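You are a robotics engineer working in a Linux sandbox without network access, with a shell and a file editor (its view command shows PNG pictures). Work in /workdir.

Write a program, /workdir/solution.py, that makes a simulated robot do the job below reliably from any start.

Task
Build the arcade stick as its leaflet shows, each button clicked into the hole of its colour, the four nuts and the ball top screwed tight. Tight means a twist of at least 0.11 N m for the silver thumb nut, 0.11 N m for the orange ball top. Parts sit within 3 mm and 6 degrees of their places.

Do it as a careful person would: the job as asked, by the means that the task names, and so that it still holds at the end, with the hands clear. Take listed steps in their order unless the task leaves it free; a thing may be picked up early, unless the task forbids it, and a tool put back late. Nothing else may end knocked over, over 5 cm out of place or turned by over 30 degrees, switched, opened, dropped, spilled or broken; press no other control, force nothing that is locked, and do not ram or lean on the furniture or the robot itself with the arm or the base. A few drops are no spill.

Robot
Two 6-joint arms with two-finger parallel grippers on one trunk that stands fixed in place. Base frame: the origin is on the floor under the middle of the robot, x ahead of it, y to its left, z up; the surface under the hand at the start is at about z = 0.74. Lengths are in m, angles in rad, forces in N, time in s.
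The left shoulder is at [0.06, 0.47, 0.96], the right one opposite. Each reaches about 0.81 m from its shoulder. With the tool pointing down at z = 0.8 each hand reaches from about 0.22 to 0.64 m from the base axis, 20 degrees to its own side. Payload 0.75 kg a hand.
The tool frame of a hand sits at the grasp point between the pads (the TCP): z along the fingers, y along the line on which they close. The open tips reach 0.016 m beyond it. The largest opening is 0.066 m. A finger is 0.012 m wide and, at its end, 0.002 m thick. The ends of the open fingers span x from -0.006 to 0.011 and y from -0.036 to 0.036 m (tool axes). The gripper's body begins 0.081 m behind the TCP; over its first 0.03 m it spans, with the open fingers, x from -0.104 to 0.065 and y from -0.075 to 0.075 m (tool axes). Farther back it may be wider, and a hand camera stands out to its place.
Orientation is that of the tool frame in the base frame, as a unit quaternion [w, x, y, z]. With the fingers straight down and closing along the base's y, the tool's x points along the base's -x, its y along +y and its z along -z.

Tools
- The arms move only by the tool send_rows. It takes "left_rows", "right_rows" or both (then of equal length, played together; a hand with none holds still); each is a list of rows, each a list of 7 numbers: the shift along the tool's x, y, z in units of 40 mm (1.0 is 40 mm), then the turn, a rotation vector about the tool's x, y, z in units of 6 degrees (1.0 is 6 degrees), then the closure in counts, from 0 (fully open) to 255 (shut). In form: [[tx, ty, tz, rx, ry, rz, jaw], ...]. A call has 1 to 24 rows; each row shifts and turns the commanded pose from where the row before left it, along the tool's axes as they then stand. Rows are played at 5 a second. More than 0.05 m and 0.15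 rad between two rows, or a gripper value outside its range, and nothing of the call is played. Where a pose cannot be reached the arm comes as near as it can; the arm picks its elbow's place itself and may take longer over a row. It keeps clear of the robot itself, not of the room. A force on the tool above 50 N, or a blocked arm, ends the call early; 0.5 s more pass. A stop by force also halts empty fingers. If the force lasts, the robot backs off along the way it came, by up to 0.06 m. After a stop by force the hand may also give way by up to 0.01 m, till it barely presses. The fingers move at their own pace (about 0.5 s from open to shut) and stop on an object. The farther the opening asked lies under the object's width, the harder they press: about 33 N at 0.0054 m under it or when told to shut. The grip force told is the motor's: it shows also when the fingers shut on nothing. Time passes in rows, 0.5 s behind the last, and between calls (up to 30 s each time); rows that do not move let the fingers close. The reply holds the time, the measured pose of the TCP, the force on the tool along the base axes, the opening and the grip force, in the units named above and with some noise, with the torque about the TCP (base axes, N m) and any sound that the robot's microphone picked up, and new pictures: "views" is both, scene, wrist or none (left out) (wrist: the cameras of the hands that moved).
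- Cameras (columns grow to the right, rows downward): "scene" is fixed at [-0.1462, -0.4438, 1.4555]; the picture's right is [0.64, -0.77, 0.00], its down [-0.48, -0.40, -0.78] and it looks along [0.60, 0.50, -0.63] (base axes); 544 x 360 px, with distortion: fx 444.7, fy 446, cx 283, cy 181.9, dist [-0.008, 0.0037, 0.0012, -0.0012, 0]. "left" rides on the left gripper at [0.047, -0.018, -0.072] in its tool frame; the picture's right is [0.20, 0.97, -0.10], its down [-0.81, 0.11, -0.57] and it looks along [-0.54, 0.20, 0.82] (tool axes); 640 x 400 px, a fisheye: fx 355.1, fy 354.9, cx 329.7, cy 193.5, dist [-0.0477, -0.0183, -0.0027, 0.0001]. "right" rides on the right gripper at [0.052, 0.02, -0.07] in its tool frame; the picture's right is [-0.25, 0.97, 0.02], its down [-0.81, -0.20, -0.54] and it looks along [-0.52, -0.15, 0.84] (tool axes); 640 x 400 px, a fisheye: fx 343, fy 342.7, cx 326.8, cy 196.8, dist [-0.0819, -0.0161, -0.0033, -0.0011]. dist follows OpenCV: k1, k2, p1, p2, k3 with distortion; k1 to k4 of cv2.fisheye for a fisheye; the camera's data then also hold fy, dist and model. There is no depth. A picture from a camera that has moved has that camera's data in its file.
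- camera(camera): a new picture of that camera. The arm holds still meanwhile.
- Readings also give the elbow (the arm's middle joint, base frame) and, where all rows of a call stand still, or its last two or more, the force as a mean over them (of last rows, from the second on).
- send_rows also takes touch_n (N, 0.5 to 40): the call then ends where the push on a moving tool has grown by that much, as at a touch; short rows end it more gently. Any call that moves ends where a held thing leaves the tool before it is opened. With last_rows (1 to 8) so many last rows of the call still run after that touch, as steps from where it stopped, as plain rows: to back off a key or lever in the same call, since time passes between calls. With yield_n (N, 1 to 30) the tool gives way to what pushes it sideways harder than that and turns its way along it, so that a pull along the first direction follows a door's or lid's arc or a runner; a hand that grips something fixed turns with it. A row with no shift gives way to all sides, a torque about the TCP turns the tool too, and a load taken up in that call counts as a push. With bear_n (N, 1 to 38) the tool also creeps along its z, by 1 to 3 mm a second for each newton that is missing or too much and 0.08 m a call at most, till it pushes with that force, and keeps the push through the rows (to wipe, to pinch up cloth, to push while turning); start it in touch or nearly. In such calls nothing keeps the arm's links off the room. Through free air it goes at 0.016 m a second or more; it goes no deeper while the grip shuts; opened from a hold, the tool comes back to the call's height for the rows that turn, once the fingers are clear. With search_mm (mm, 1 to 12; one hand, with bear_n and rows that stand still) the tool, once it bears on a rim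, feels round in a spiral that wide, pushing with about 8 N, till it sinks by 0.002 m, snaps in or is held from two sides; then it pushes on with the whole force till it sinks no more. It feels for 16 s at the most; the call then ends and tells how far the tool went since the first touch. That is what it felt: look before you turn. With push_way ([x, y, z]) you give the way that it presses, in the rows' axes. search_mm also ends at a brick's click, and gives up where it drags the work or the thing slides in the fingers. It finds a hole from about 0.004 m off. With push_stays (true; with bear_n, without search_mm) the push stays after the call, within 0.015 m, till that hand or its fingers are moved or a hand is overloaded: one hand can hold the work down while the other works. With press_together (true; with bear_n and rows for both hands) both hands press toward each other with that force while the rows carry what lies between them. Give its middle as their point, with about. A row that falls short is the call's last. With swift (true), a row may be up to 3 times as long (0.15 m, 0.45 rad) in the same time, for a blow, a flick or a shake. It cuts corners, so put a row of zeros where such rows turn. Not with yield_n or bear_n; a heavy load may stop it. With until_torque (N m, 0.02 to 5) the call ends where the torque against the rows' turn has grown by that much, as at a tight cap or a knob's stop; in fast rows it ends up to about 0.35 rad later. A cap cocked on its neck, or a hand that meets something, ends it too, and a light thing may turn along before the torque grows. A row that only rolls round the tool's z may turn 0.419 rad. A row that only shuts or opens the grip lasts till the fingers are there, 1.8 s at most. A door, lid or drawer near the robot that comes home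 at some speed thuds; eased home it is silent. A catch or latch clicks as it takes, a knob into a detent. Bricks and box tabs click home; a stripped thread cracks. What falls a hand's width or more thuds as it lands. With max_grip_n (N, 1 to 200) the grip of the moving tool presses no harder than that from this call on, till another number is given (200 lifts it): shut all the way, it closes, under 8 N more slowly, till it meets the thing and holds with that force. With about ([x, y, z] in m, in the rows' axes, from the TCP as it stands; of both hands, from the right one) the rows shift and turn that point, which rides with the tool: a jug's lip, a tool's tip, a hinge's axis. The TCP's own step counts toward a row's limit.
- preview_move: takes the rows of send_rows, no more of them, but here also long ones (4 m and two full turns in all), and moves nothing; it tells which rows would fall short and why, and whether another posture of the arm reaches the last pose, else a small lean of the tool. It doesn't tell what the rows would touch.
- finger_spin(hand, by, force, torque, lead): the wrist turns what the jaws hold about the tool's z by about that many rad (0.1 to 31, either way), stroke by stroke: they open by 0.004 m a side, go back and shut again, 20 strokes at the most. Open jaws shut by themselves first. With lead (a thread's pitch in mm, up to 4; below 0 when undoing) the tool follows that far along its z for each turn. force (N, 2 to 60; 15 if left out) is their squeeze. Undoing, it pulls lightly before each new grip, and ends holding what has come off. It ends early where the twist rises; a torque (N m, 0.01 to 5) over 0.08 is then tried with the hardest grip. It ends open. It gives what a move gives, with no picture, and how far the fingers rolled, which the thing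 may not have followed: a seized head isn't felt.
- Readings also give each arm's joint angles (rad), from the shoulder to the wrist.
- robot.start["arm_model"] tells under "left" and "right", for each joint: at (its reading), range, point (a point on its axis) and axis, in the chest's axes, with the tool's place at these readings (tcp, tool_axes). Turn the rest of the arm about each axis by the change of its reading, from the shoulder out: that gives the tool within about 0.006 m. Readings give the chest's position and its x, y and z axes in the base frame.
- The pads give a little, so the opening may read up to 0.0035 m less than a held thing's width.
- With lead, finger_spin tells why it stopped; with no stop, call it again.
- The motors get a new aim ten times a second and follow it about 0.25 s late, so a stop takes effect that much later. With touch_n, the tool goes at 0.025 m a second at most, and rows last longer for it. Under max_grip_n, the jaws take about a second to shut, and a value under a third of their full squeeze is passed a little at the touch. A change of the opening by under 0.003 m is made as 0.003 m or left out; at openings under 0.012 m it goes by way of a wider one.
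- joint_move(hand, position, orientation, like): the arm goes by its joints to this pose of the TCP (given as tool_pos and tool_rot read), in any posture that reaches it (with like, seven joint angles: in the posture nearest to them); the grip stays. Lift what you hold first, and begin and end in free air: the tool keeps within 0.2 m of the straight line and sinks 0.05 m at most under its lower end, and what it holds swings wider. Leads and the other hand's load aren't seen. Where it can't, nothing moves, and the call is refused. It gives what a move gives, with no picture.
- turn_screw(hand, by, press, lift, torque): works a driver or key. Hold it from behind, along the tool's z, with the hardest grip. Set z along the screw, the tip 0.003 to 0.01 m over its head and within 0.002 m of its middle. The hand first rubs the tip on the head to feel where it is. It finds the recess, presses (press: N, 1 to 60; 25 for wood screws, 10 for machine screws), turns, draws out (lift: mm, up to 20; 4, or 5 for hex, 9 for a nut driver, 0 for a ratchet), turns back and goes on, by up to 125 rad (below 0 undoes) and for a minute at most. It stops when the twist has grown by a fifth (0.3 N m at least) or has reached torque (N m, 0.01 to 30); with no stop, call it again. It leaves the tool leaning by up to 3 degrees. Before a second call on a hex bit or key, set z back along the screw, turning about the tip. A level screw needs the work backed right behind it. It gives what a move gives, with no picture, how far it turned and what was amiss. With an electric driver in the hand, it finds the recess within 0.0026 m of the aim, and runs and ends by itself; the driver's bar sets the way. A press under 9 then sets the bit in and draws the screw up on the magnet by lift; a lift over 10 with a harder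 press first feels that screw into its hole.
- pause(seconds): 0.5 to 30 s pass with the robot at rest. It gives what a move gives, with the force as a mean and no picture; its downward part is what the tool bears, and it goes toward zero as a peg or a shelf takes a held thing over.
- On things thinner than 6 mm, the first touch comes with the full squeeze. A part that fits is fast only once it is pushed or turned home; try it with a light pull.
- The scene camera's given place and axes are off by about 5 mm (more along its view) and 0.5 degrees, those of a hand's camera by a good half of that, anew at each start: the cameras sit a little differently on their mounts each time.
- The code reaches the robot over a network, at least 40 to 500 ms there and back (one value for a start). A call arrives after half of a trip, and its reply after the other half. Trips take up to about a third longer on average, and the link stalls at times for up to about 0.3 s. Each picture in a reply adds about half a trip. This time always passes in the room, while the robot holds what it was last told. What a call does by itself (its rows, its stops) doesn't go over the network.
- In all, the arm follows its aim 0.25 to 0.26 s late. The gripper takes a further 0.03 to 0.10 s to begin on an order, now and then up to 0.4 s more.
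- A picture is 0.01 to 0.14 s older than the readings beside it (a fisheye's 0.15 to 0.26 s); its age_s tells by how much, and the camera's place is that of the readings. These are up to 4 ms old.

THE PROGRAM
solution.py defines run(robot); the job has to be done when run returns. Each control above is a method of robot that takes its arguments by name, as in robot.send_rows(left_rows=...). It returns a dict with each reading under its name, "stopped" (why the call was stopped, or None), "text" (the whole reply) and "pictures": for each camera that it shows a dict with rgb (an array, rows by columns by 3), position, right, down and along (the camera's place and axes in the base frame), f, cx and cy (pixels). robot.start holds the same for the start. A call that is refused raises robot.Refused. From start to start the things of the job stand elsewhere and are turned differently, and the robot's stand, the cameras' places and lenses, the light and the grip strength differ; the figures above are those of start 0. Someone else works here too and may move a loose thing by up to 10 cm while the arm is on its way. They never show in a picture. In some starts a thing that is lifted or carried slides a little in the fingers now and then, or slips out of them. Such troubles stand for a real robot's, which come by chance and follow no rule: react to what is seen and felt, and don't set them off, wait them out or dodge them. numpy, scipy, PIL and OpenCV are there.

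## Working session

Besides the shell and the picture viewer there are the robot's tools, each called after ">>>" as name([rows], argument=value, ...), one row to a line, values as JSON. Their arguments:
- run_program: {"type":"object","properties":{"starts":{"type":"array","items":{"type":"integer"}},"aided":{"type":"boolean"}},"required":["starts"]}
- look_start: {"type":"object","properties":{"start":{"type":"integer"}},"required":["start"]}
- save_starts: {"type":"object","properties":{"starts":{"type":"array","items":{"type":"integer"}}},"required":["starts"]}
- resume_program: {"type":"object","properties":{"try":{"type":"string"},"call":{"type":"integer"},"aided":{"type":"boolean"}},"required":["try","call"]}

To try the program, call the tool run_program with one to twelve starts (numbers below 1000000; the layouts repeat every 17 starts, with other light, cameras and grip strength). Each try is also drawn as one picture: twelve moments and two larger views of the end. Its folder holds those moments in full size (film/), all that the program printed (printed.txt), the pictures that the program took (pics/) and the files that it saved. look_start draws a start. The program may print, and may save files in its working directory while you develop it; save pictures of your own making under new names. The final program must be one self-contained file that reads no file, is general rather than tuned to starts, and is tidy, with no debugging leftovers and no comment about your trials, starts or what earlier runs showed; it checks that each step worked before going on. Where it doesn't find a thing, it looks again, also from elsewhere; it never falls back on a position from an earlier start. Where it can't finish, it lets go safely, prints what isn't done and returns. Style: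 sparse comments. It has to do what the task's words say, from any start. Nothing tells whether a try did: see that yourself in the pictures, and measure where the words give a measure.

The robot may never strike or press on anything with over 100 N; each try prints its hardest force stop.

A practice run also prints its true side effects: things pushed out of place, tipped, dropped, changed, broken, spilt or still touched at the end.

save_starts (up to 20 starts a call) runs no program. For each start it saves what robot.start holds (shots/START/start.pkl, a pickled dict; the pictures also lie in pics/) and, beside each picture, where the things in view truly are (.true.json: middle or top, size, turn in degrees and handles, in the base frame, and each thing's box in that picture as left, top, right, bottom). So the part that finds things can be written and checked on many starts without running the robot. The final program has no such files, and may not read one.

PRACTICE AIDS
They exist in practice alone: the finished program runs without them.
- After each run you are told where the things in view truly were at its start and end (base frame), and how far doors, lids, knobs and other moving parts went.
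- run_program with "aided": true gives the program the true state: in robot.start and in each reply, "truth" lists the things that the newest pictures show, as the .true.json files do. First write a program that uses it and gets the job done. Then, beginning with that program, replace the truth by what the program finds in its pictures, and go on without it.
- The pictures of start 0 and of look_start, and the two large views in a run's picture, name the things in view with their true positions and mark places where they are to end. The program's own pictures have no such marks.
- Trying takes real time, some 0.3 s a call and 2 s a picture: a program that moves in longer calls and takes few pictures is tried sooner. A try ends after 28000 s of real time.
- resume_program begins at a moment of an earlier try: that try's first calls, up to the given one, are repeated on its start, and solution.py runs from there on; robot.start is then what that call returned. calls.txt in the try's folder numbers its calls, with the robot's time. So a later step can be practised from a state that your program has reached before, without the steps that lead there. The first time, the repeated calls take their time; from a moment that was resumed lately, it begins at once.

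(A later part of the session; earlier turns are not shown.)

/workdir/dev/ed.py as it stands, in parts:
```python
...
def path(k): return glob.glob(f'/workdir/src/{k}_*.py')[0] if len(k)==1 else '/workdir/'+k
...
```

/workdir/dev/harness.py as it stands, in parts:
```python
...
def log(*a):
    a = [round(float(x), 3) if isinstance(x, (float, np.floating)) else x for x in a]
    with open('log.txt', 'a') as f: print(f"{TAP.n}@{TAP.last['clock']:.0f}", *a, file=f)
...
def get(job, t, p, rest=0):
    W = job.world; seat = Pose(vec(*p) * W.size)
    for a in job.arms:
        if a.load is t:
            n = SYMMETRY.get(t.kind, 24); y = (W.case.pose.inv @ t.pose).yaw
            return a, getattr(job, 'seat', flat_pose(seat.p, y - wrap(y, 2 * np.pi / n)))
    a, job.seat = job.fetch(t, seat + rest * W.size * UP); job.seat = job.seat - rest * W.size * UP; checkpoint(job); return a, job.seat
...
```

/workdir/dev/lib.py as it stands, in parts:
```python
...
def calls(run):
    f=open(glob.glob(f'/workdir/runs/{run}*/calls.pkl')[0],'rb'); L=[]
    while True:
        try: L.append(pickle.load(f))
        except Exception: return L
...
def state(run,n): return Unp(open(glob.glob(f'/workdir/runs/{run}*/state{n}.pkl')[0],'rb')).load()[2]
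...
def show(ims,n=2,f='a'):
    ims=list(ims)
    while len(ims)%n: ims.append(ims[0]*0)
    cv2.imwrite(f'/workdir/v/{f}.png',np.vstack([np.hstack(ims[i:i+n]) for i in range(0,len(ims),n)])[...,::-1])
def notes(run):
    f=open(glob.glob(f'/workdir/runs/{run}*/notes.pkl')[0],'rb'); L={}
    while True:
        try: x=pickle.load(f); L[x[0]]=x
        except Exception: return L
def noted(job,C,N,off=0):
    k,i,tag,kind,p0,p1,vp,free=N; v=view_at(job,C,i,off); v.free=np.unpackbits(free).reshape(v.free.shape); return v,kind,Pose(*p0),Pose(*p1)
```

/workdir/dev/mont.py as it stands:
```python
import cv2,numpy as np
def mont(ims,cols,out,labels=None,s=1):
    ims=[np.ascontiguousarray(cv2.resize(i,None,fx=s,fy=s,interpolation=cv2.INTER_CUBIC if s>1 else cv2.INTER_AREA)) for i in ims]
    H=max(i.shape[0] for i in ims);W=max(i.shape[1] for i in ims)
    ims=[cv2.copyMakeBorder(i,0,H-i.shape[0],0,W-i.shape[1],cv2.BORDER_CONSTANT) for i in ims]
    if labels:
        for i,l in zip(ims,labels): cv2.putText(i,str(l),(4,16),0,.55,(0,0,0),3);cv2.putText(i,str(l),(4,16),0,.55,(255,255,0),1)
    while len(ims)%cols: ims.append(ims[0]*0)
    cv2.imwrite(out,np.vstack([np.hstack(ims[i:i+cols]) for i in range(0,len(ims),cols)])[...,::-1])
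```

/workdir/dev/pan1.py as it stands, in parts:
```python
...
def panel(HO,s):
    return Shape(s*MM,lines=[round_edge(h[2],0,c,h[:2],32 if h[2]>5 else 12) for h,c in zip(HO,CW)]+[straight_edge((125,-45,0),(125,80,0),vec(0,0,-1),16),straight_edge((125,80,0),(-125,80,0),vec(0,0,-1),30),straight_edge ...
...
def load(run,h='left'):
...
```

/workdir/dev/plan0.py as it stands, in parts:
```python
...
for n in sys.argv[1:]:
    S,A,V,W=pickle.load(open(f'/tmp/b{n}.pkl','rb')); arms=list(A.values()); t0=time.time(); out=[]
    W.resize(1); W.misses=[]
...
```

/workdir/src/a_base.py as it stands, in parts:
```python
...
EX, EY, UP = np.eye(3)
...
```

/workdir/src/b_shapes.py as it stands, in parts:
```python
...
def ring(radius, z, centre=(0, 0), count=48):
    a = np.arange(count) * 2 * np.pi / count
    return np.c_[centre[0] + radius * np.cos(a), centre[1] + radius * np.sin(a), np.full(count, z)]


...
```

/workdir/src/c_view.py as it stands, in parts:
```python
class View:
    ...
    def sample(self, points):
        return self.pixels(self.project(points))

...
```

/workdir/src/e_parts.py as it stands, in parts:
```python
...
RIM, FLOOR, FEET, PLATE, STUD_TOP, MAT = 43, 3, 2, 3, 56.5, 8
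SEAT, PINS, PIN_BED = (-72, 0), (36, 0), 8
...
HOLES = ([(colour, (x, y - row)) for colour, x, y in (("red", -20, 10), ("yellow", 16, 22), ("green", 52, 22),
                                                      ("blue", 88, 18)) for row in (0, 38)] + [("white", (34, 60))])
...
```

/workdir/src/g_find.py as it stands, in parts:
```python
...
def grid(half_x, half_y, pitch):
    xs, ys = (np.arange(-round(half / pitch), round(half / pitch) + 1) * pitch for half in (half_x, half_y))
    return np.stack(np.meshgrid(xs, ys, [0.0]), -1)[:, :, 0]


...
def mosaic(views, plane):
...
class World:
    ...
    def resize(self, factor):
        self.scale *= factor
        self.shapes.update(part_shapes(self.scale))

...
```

View /workdir/v/a.png

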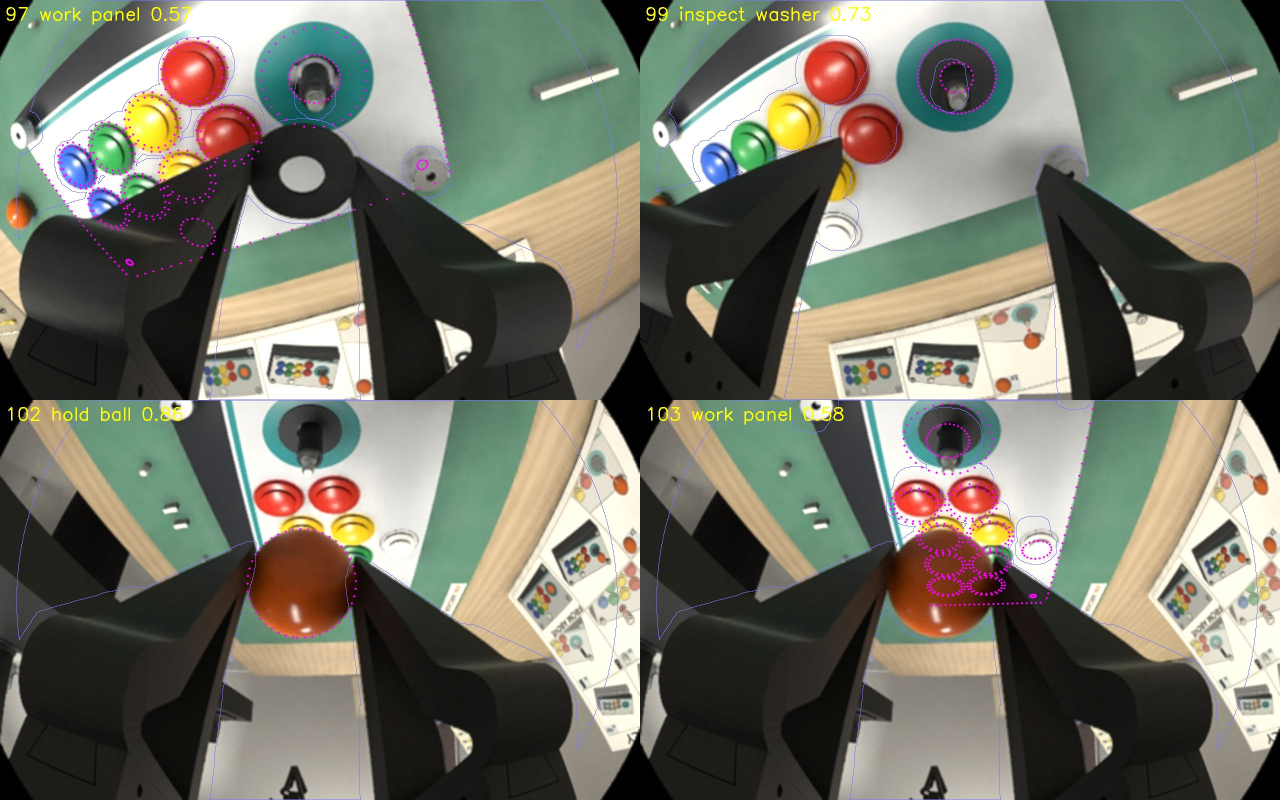

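```bash
cd /workdir/dev && export OMP_NUM_THREADS=1 && cat > /tmp/p.py <<'E'
import sys; sys.path.insert(0,'/workdir/dev')
from lib import *
C=calls('034_start119')
for i in range(551,557):
    n,kw,r=C[i]; print(i,n,r.get('clock'),r.get('left_tool_pos'),r.get('left_width'),r.get('left_finger_force'),len(kw.get('left_rows',[])))
print(np.array(C[555][1]['left_rows']))
for i in (647,651): print(C[i][2]['text'])
E
python3 /tmp/p.py; cd ..;  grep 'swing\|STROKES\|inspect nut' runs/034_start119/log.txt | awk '/STROKES/{n=0} {n++; if (n<4 || $3>33 || /inspect/) print}' | cut -c1-120
```

```text
551 send_rows 1189.2 [0.3386, 0.1652, 0.7825] 0.0461 0.1 3
552 send_rows 1190.2 [0.3387, 0.1657, 0.7822] 0.031 32.8 1
553 send_rows 1191.7 [0.3381, 0.1668, 0.8172] 0.031 32.8 4
554 camera None None None None 0
555 send_rows 1195.6 [0.4448, 0.1045, 0.8798] 0.0 23.0 19
556 send_rows 1197.3 [0.4428, 0.1055, 0.9069] 0.0 22.6 5
[[ -0.12   0.    -0.84   0.    -0.01  -0.1  255.  ]
 [ -0.31  -0.02  -0.78   0.01   0.02   0.08 255.  ]
 [  0.12   0.32   0.29   0.18   0.21  -1.12 255.  ]
 [ -0.01   0.38  -0.    -0.12   0.16  -1.05 255.  ]
 [ -0.06   0.38   0.    -0.15   0.15  -1.05 255.  ]
 [ -0.1    0.37   0.    -0.18   0.12  -1.06 255.  ]
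 [ -0.14   0.36   0.01  -0.2    0.1   -1.07 255.  ]
 [ -0.18   0.34   0.02  -0.23   0.07  -1.07 255.  ]
 [ -0.22   0.32   0.02  -0.25   0.03  -1.08 255.  ]
 [ -0.26   0.3    0.03  -0.26  -0.01  -1.09 255.  ]
 [ -0.29   0.26   0.04  -0.27  -0.06  -1.1  255.  ]
 [ -0.32   0.23   0.04  -0.27  -0.11  -1.11 255.  ]
 [ -0.35   0.19   0.05  -0.26  -0.17  -1.12 255.  ]
 [ -0.36   0.15   0.06  -0.24  -0.22  -1.13 255.  ]
 [ -0.35   0.1    0.07  -0.22  -0.25  -1.14 255.  ]
 [ -0.23   0.06   0.08  -0.2   -0.18  -1.16 255.  ]
 [  0.     0.     0.     0.     0.     0.   255.  ]
 [ -0.04   0.03  -0.09   0.01  -0.06  -0.01 255.  ]
 [  0.04  -0.03   0.09  -0.01   0.06   0.01 255.  ]]
clock: 1378.0
left_tool_pos: [0.2858, 0.0376, 0.8382]
left_tool_rot: [-0.036, 0.911, 0.163, 0.378]
left_force: [0.5, -1.7, 1.7]
left_moment: [0.12, 0.07, 0.04]
left_width: 0.0419
left_finger_force: 0.1
left_joint angles: [1.381, 0.681, 0.0, 1.513, -0.852, 1.194, -0.976]
left_elbow: [0.1052, 0.2391, 1.1548]
left hand out of reach, approached as far as the arm can: row 22 (row 22: the arm would meet the robot's body; short by 0.019 m and 0.017 rad)
right_tool_pos: [0.3421, -0.4699, 0.9736]
right_tool_rot: [0.025, 0.004, 1.0, -0.003]
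right_force: [2.2, 0.1, -0.7]
right_moment: [0.03, -0.05, 0.12]
right_width: 0.0401
right_finger_force: 0.0
right_joint angles: [0.003, -0.239, 0.0, 2.124, -0.005, 1.208, 0.016]
right_elbow: [0.0469, -0.4699, 1.2659]
left joints allow a turn about the tool's z of: [2.094, -4.014]
chest position: [0.0, 0.0, 0.9601]
chest axes: [[1.0, 0.0, 0.0], [0.0, 1.0, 0.0], [0.0, 0.0, 1.0]]
clock: 1383.6
left_tool_pos: [0.2845, 0.0404, 0.8381]
left_tool_rot: [-0.048, 0.913, 0.156, 0.375]
left_force: [-1.2, -0.5, 3.0]
left_moment: [0.12, 0.05, 0.06]
left_width: 0.0419
left_finger_force: 0.0
left_joint angles: [1.381, 0.682, 0.0, 1.51, -0.84, 1.208, -1.005]
left_elbow: [0.1049, 0.239, 1.1551]
left hand out of reach, approached as far as the arm can: row 5 (row 5: the arm would meet the robot's body; short by 0.022 m and 0.0 rad)
right_tool_pos: [0.3421, -0.4699, 0.9736]
right_tool_rot: [0.025, 0.004, 1.0, -0.003]
right_force: [2.1, -0.5, -1.8]
right_moment: [0.02, -0.09, 0.09]
right_width: 0.0401
right_finger_force: 0.0
right_joint angles: [0.003, -0.239, 0.0, 2.124, -0.005, 1.208, 0.016]
right_elbow: [0.0469, -0.4699, 1.2659]
left joints allow a turn about the tool's z of: [0.0, 0.0]
chest position: [0.0, 0.0, 0.9601]
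chest axes: [[1.0, 0.0, 0.0], [0.0, 1.0, 0.0], [0.0, 0.0, 1.0]]
149@290 STROKES right 40.0 1.466
155@302   swing 0.0 1.466 [-1.31 -0.67  0.78] 10.3 0.02 [ 0.04 -0.  ]
158@309   swing 1.466 1.466 [-0.33 -0.08 -0.41] 9.1 0.05 [-0.38 -0.56]
224@457   swing 33.72 1.466 [-1.54  0.01 -0.06] 10.1 0.16 [-0.72 -0.57]
227@464   swing 35.186 1.257 [-0.4  -0.08 -0.61] 8.4 0.16 [-0.46 -0.59]
230@469   swing 36.442 0.4 [-0.59  0.57  0.51] 32.8 0.26 [ 0.17 -0.73]
231@470   swing 36.442 0.8 [ 0.09  0.18 -0.11] 32.9 0.19 [ 0.17 -0.73]
232@472   swing 36.442 1.2 [ 0.64  0.18 -0.85] 32.7 0.47 [ 0.17 -0.73]
235@476    #25 inspect nut 0.52/1.00 [-0.24  0.53  0.45] [-0.1 -0.1 -0. ]
260@524 STROKES left 16.0 2.409
264@535   swing 0.0 2.409 [ 1.12  0.86 -0.56] 9.9 0.13 [-0.31  0.34]
267@545   swing 2.409 2.409 [ 0.25  0.06 -0.11] 8.3 0.14 [0.64 0.23]
306@655   swing 33.72 2.409 [ 0.85 -0.   -0.67] 11.8 0.18 [0.93 0.23]
309@662   swing 36.128 0.314 [ 2.04 -0.4  -0.26] 9.1 0.07 [0.85 0.28]
312@666   swing 36.442 0.4 [-1.13  0.04  0.24] 32.8 0.28 [0.86 0.13]
313@667   swing 36.442 0.8 [-1.18  0.39  0.41] 32.8 0.47 [0.86 0.13]
314@668   swing 36.442 0.9 [-1.35  0.43  0.38] 32.7 0.33 [0.86 0.13]
317@672    #31 inspect nut 0.47/1.00 [0.14 0.65 0.55] [-0.1  0.  -0. ]
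364@762 STROKES right 8.0 2.932
373@786   swing 0.0 2.932 [0.77 0.1  0.13] 9.8 0.13 [0.85 0.77]
376@795   swing 2.932 2.932 [ 0.71 -0.03 -0.06] 9.0 0.13 [0.86 0.81]
409@893   swing 35.186 1.257 [-2.34  0.18  1.16] 10.8 0.18 [1.   1.17]
412@898   swing 36.442 0.4 [0.27 0.07 0.04] 33.6 0.33 [0.69 1.07]
413@899   swing 36.442 0.5 [0.25 0.06 0.03] 32.9 0.4 [0.69 1.07]
416@903    #41 inspect nut 0.74/1.00 [0.88 0.31 0.34] [-0.2 -0.  -0. ]
433@940 STROKES left 0.0 5.655
438@953   swing 0.0 5.655 [ 0.05  0.25 -0.04] 10.2 0.09 [0.38 0.28]
441@963   swing 5.655 5.655 [-0.19  0.14  0.19] 9.3 0.12 [0.43 0.16]
456@1011   swing 33.929 2.513 [-0.66  0.03  0.59] 11.0 0.19 [0.46 0.06]
459@1016   swing 36.442 0.4 [0.52 0.   0.01] 33.2 0.34 [0.6  0.16]
460@1018   swing 36.442 0.5 [ 0.41 -0.07  0.09] 33.1 0.01 [0.6  0.16]
461@1019   swing 36.442 0.9 [ 1.89 -0.36 -0.2 ] 32.9 0.32 [0.6  0.16]
462@1020   swing 36.442 1.0 [ 2.01 -0.4  -0.21] 33.2 0.52 [0.6  0.16]
465@1025    #47 inspect nut 0.64/1.00 [ 0.26 -0.17  2.51] [-0.1  0.1 -0. ]
```

```bash
cd /workdir && cat > dev/ins.py <<'E'
import sys,re,glob
for a in sys.argv[1:]:
    out=''
    for l in open(glob.glob('/workdir/runs/'+a.replace('_','_start')+'*')[0]+'/log.txt'):
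        w=l.split()
        num=lambda i=0:','.join(f'{float(x):.1f}' for x in re.findall(r'\[([^\]]*)\]',l)[i].replace(',',' ').split())
        if len(w)<2: continue
        if w[1]=='LEG' and w[5]=='True': out+=f'\n{w[0]} {w[2]} {w[3][0]}{w[4]}'; last=None
        elif w[1]=='at':
            s=num()
            if s!=last: out+=' '+s
            last=s
        elif len(w)>2 and w[2]=='work': out+=f' W{w[1]}({num()})'
    print(out)
E
python3 dev/ins.py 034_119 034_121 | cut -c1-420 | head -38
```

```text
45@78 board r-36 W#4(-0.4,0.7,-0.4) 0.8,0.1,-0.7 -0.3,-1.0,-4.2 -0.2,-0.9,-7.1 W#5(-0.1,0.0,0.3)
76@148 lever l8 W#12(1.2,-0.4,0.0) 0.1,-0.3,4.1 0.3,-0.9,-1.2 0.2,0.7,-5.0 1.0,0.1,-10.3 W#13(-0.1,0.1,0.1)
97@187 panel l8 -0.7,0.8,-0.5 -0.2,-0.1,1.3 -1.5,0.2,-1.3 0.2,-0.2,-9.9 -0.2,0.5,3.5 -0.6,-0.1,-0.2 -0.6,-0.7,-5.9 0.3,-0.5,-10.2 0.5,-0.3,4.8 -1.1,1.1,-4.9 -0.8,0.8,-13.0
128@244 nut r32 W#23(-0.7,-0.7,0.0) 1.0,-0.7,3.1 -0.3,-0.0,-0.7 -0.8,-1.1,-6.0 -0.7,-1.1,-6.0 W#24(-0.7,-0.9,-0.0)
235@476 nut l8 W#29(0.6,0.2,0.2) 2.1,-1.6,3.0 -1.0,-1.1,1.2 0.3,2.3,1.3 -0.2,0.2,3.0 1.3,-1.0,0.6 1.2,0.5,-1.4 0.6,0.9,-5.2 W#30(-0.7,-0.5,0.2)
317@672 nut l16 W#35(-0.3,-0.2,-0.5) 0.0,-2.0,4.4 0.6,-1.6,1.1 1.4,0.7,3.4 -0.6,0.9,2.3 0.4,-1.4,1.0 2.5,-1.7,0.9 W#37(-0.1,-0.0,-0.1) -0.3,-0.0,2.1 0.1,-0.9,0.9 2.0,-1.2,1.0 -0.4,-0.1,2.5 1.6,-0.7,0.9 -0.6,-1.2,0.8 W#39(-0.0,-0.0,-0.0) -0.4,1.3,2.6 0.7,-1.1,0.8 -0.9,-0.7,0.9 -0.8,0.9,3.6 1.5,-0.7,1.0 -0.0,1.9,-5.4 0.1,1.9,-5.4 W#40(-0.6,-0.9,0.2)
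416@903 nut l0 W#45(0.1,0.2,-0.2) -0.7,-0.3,4.1 -0.8,0.1,-0.5 1.0,1.3,-2.0 1.2,0.3,-6.6 W#46(-1.2,-0.2,0.3)
477@1051 red l8 W#53(0.1,0.4,-1.4) -1.1,0.4,1.4 -0.0,-1.6,0.8 -0.3,1.3,1.7 -1.3,0.5,2.0 0.1,-0.3,-2.4 0.0,-0.5,-8.0
523@1138 red l8 W#59(-0.0,-0.5,1.4) -0.8,0.5,3.2 0.2,-0.2,-2.6 0.2,-0.3,-9.4
547@1181 yellow l16
614@1309 yellow l16 W#67(0.5,0.7,-0.1) 0.8,-0.9,0.8 -0.8,0.0,-0.3 0.1,-0.8,2.3 -0.5,-0.1,5.8 -0.1,-0.2,-0.9 0.1,-0.5,-3.7 -0.1,-0.3,-8.1
652@1385 green l24 W#71(0.1,-0.0,-0.4) -0.5,-0.1,2.9 1.7,-1.5,1.3 -0.5,1.1,-6.3 -0.1,0.7,-6.8
678@1434 green r24 W#75(-1.0,-0.5,0.2) -0.3,-1.1,0.4 0.1,-0.1,-2.0 -0.1,0.5,-7.6
702@1479 blue r24 W#79(-0.4,-0.1,0.1) -1.7,-1.1,1.3 -1.7,0.1,0.2 0.5,-0.2,-1.8 0.7,0.6,-8.1
729@1528 blue r16 W#83(0.3,-0.3,-0.2) 0.2,2.1,5.7 -0.2,1.2,-2.5 0.3,0.5,-6.9

60@115 board l8 W#6(0.3,0.2,-0.4) -0.8,0.7,3.2 -0.1,0.4,-2.7 0.7,-0.0,-8.5 W#7(0.1,0.0,0.1)
95@177 lever l0 W#14(-0.4,0.2,0.4) -0.4,-0.3,4.5 -0.6,0.1,-0.5 -0.1,-0.1,-0.8 -1.2,1.5,1.5 0.6,-0.1,-1.3 0.3,-0.7,-3.1 0.7,-0.5,-10.4 W#15(0.2,0.0,-0.3)
121@224 panel l0 -0.0,0.2,2.9 0.1,-0.3,-2.6 0.1,-0.4,-12.5
137@251 nut l-12 W#24(-0.4,-0.2,0.2) -1.7,-1.2,2.2 -0.3,-0.2,-2.7 -1.6,-0.1,-8.1 W#25(3.7,-2.2,-0.1)
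240@461 nut l0 W#30(-0.0,0.2,-0.1) -0.1,-0.1,3.5 -1.4,0.9,-2.5 -0.7,0.7,-4.5 W#31(1.2,-0.9,-0.3)
311@587 nut l0 W#36(-0.1,-0.1,0.2) 0.2,-0.4,3.2 0.1,-0.3,-0.3 -1.0,1.2,-4.3 -0.9,1.1,-4.4 W#37(1.7,-0.8,0.1)
384@725 nut l-12 W#42(0.2,0.1,0.1) 0.0,-0.4,3.2 -0.7,0.6,-2.1 -0.1,0.6,-5.8 W#43(0.9,-0.9,-0.4)
455@858 red l0 W#48(-0.4,0.5,-0.1) -0.7,0.0,2.4 -0.7,0.2,-0.4 1.1,-0.7,-2.7 0.3,-0.0,-8.1
493@926 red l0 W#54(0.3,-0.2,0.5) 1.0,-0.8,5.2 -0.6,-0.2,-1.9 -0.6,0.1,-3.8 -0.6,0.2,-8.9
519@973 yellow l0 W#58(-0.2,0.3,-0.7) -0.2,-1.0,4.1 -0.7,-0.2,-2.5 0.3,0.0,-8.9
540@1006 yellow l8 W#62(0.0,-0.2,0.7) -0.5,-0.8,4.2 -0.7,-0.2,-1.8 0.3,-0.3,-4.1 0.1,-0.2,-9.3
565@1046 green l0 W#66(0.1,-0.0,-0.4) -1.9,0.8,1.7 -0.2,-1.2,-0.5 -0.3,0.1,-4.7 -0.1,-0.3,-9.4
603@1111 green l0 W#72(-0.2,-0.1,0.2) -1.3,0.9,0.6 -0.7,0.3,-0.9 0.6,0.0,-2.4 -0.3,-0.2,-9.1
627@1155 blue l16
675@1236 blue l32 W#77(0.8,0.1,-0.1) 1.2,-0.1,2.6 -0.1,0.6,-0.9 0.0,-0.1,-3.0 -0.2,0.0,-8.2
698@1284 blue r32 W#81(-0.8,-0.3,0.6) -0.1,-0.1,3.2 -0.4,-0.1,-1.6 -0.4,-0.5,-7.8 -0.7,-0.1,-9.2
734@1360 white l0 W#87(0.1,0.0,-0.6) -1.6,0.1,3.0 -0.1,0.5,-1.5 -0.6,0.5,-3.8 0.1,0.2,-7.3
757@1403 sleeve l8 W#91(-0.2,0.3,0.4) 0.5,0.2,3.8 0.8,-0.1,0.4 -2.4,1.6,-5.5 -0.7,1.0,-17.3 W#92(0.7,0.0,-0.1)
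774@1432 washer l0 W#97(-0.3,0.0,0.0) 0.4,0.0,3.7 0.3,-1.0,0.6 -0.2,0.1,0.3 -1.6,0.3,2.7 1.1,-0.3,0.6 -1.0,2.2,-4.6 -0.6,1.4,-21.7 W#98(-2.7,-1.3,3.6)
797@1471 ball l24 W#103(0.7,-1.6,1.0) 1.1,0.4,3.9 -0.3,2.5,-4.3 1.8,1.2,-4.7
865@1591 ball l0 W#107(-2.8,0.2,0.8) -0.1,0.1,4.0 1.4,-0.8,1.1 -1.7,0.9,1.0 0.8,-0.4,3.5 1.7,-1.1,1.0 1.1,-0.8,1.0 W#109(-0.1,0.0,0.1) 0.4,-1.0,3.9 1.0,-0.9,0.9 -0.2,0.6,1.1 0.5,0.7,4.3 1.1,-0.7,1.1 -1.3,-1.1,1.2 W#111(0.1,-0.1,-0.1) 0.9,0.2,4.3 0.9,0.3,1.1 0.5,-0.7,1.2 0.8,0.0,3.6 2.1,-0.9,1.1 -3.1,-0.5,0.8
```

```bash
cd /workdir/dev && export OMP_NUM_THREADS=1 && cat > /tmp/p.py <<'E'
import sys; sys.path.insert(0,'/workdir/dev')
from lib import *
ims=[]
for run,st,ks in (('034_start121',137,(17,20)),('034_start119',128,(15,19))):
    C=calls(run); N=notes(run); job=state(run,st); W=job.world; W.resize(1)
    for k in ks:
        v,kind,p0,p1=noted(job,C,N[k])
        pl=(grid(135,90,.4)+UP*PLATE)*W.size
        ims.append(v.sample(p1(pl))[0].clip(0,255).astype(np.uint8)[::-1])
        ys=np.arange(-84,-40,.1)
        for x in(-80,0,80):
            pts=np.stack(np.meshgrid(np.linspace(x-15,x+15,20),ys,[PLATE]),-1)[:,:,0]*W.size
            prof=(v.sample(p1(pts))[0]**2.2).mean(1)
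            d=ndimage.gaussian_filter1d(prof[:,0],3,order=1); pk=[i for i in range(5,len(d)-5) if abs(d[i])==abs(d[max(i-8,0):i+9]).max() and abs(d[i])>.04*abs(d).max()]
            print(k,x,[(round(ys[i],1),int(np.sign(d[i]))) for i in pk])
show(ims)
E
python3 /tmp/p.py | sed 's/np.float64//g'
```

```text
17 -80 [((-81.4), -1), ((-78.4), -1), ((-75.3), -1), ((-72.2), -1), ((-69.1), -1), ((-65.9), -1), ((-62.7), -1), ((-61.7), -1), ((-59.6), -1), ((-56.3), -1), ((-55.3), -1), ((-53.1), -1), ((-49.8), -1), ((-46.5), -1)]
17 0 [((-80.1), 1), ((-77.2), 1), ((-74.1), 1), ((-71.1), 1), ((-68.0), 1), ((-65.0), 1), ((-63.4), 1), ((-61.9), 1), ((-58.8), 1), ((-55.3), 1), ((-53.0), -1), ((-48.4), 1), ((-45.1), -1), ((-44.0), -1), ((-40.7), -1)]
17 80 [((-79.8), -1), ((-60.6), 1), ((-58.0), -1), ((-53.9), 1)]
20 -80 [((-82.5), 1), ((-78.4), -1), ((-76.3), -1), ((-73.1), -1), ((-70.8), -1), ((-66.7), -1), ((-63.5), -1), ((-60.2), -1), ((-56.9), -1), ((-53.6), -1), ((-50.2), -1)]
20 0 [((-76.4), -1), ((-73.1), -1), ((-70.1), -1), ((-67.4), -1), ((-64.5), -1), ((-61.4), -1), ((-57.3), -1), ((-53.9), -1), ((-50.9), -1), ((-47.4), -1), ((-44.3), -1), ((-41.1), -1)]
20 80 [((-79.8), -1), ((-60.6), 1), ((-58.0), -1), ((-53.9), 1)]
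15 -80 [((-82.8), 1)]
15 0 [((-80.9), 1), ((-79.3), 1), ((-78.0), 1), ((-76.5), 1), ((-73.6), 1), ((-72.1), 1), ((-69.4), 1), ((-65.1), 1), ((-60.8), 1), ((-52.9), -1), ((-48.3), 1), ((-41.3), -1)]
15 80 [((-79.8), -1), ((-60.6), 1), ((-57.9), -1), ((-53.9), 1), ((-45.5), -1)]
19 -80 [((-83.5), -1), ((-80.2), -1), ((-76.6), -1), ((-73.2), 1), ((-69.2), -1), ((-67.3), -1), ((-65.5), -1), ((-64.4), -1), ((-62.4), -1), ((-58.7), 1), ((-55.9), 1), ((-50.4), 1)]
19 0 [((-81.8), 1), ((-76.8), 1), ((-71.8), 1), ((-68.8), 1), ((-64.2), 1), ((-60.6), -1), ((-57.0), -1), ((-52.3), -1), ((-47.7), -1), ((-42.6), -1)]
19 80 [((-79.7), -1), ((-60.6), 1), ((-57.9), -1), ((-53.8), 1)]
```

View /workdir/v/a.png

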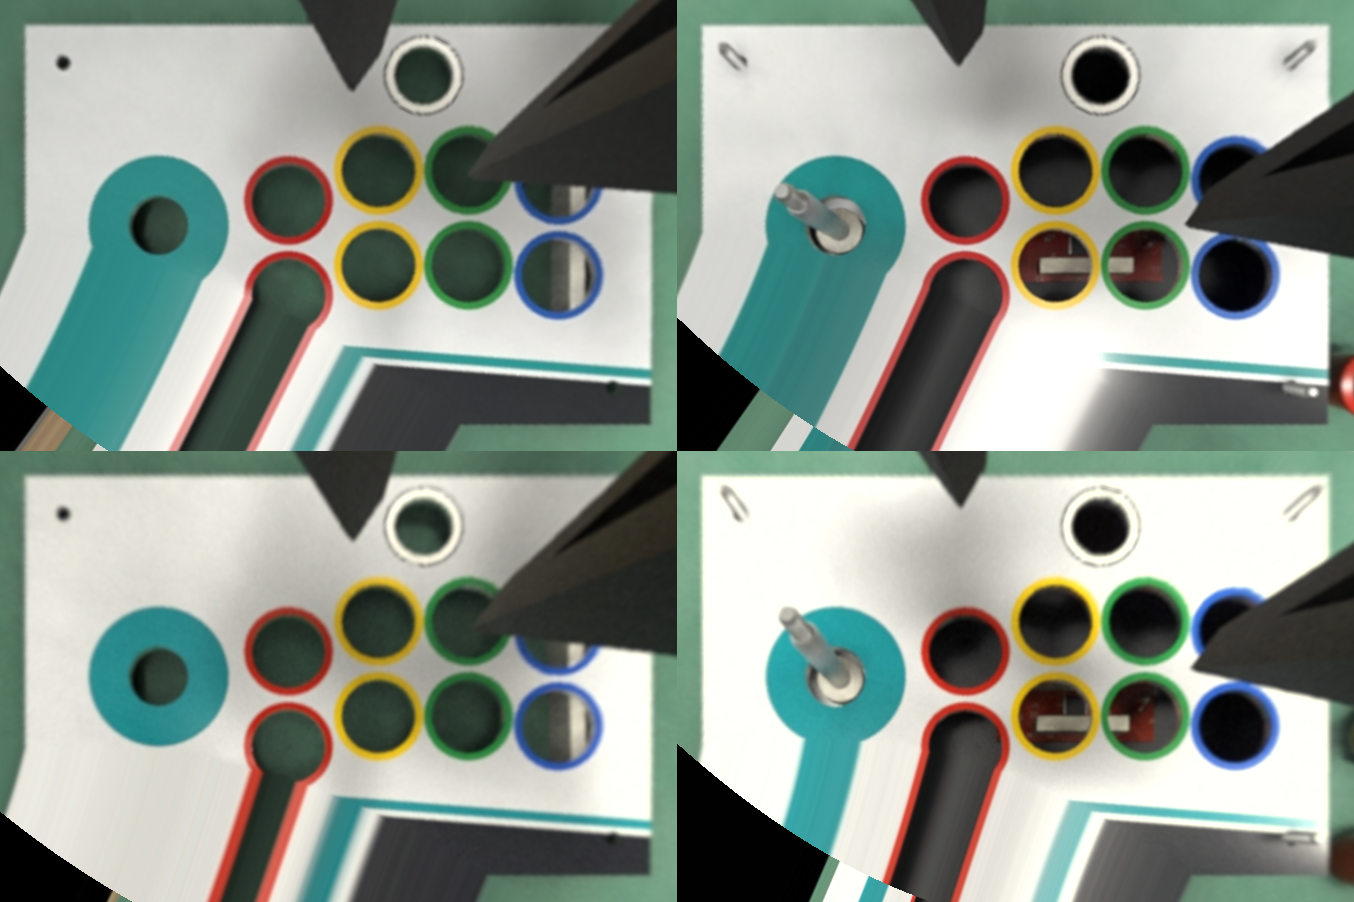

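```bash
cd /workdir/dev && export OMP_NUM_THREADS=1 && cat > /tmp/p.py <<'E'
import sys; sys.path.insert(0,'/workdir/dev')
from lib import *
def edge(prof,xs,sign,lo,hi):
    d=sign*ndimage.gaussian_filter1d(prof,3,order=1); m=(xs>lo)&(xs<hi); return xs[m][d[m].argmax()]
R=[];ims=[]
for n in (102,103,104,107,110,113,114,117):
    S,A,V,W=pickle.load(open(f'/tmp/b{n}.pkl','rb')); W.resize(1); P=W.panel.pose
    for v in V: v.rgb=v.rgb.astype(np.float32)
    ims.append(mosaic(V,P((grid(135,90,.6)+UP*PLATE)*W.size)).clip(0,255).astype(np.uint8)[::-1])
    rs=np.arange(8,34,.1); out=[]
    def rad(c,ch): return (mosaic(V,P(np.array([ring(r,PLATE,c) for r in rs])*W.size))**2.2).mean(1)[:,ch]
    out+=[edge(rad(SEAT,0),rs,1,20,33),edge(rad(HOLES[0][1],2),rs,1,16,20),edge(rad(HOLES[6][1],0),rs,1,16,20),rs[(rs>13)&(rs<18)][rad(HOLES[8][1],1)[(rs>13)&(rs<18)].argmin()]]
    ys=np.arange(-75,-30,.1)
    for x in(-115,-80,-40,0,40,80,118):
        pts=np.stack(np.meshgrid(np.linspace(x-4,x+4,10),ys,[PLATE]),-1)[:,:,0]*W.size
        pr=(mosaic(V,P(pts))**2.2).mean(1); a=edge(pr[:,0],ys,1,-51-.068*x,-44-.068*x); out+=[a,edge(pr[:,1],ys,1,a-9,a-5)]
    R.append(out); print(n,round(W.scale,3),np.round(out,1))
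print(np.median(R,0)); show(ims[:2])
E
python3 /tmp/p.py
```

```text
102 0.992 [ 28.3  18.   18.   15.8 -39.2 -45.6 -41.7 -48.2 -44.7 -51.3 -47.7 -54.3 -50.7 -57.4 -53.8 -60.3 -56.5 -63.3]
103 0.967 [ 28.3  17.9  17.9  15.6 -38.9 -45.4 -41.7 -48.1 -44.6 -51.1 -47.7 -54.2 -50.8 -57.3 -53.7 -60.4 -56.7 -63.5]
104 0.957 [ 28.2  18.   18.   16.  -38.8 -45.2 -41.5 -47.8 -44.6 -51.2 -47.8 -54.5 -50.8 -57.5 -53.9 -60.7 -56.6 -63.6]
107 1.0 [ 28.2  18.   17.8  15.7 -38.6 -45.6 -41.5 -48.3 -44.9 -51.5 -47.8 -54.5 -50.9 -57.6 -54.4 -60.7 -57.  -63.9]
110 0.999 [ 28.3  18.   18.   15.7 -39.  -45.4 -41.7 -48.2 -44.7 -51.1 -47.8 -54.2 -50.7 -57.3 -53.8 -60.3 -56.7 -63.2]
113 0.928 [ 28.4  18.   18.   15.9 -38.8 -45.6 -41.6 -48.1 -44.5 -51.2 -47.8 -54.3 -51.2 -57.8 -54.1 -60.6 -56.8 -63.6]
114 0.967 [ 28.5  17.8  17.9  15.8 -38.6 -45.3 -41.5 -48.2 -44.7 -51.3 -47.6 -54.3 -50.7 -57.4 -53.8 -60.5 -56.5 -63.5]
117 0.961 [ 28.3  18.1  18.1  15.8 -39.  -45.5 -41.7 -48.2 -44.7 -51.2 -47.7 -54.2 -50.8 -57.2 -53.7 -60.3 -56.6 -63.3]
[ 28.3   18.    18.    15.8  -38.85 -45.45 -41.65 -48.2  -44.7  -51.2  -47.75 -54.3  -50.8  -57.4  -53.8  -60.45 -56.65 -63.5 ]
```

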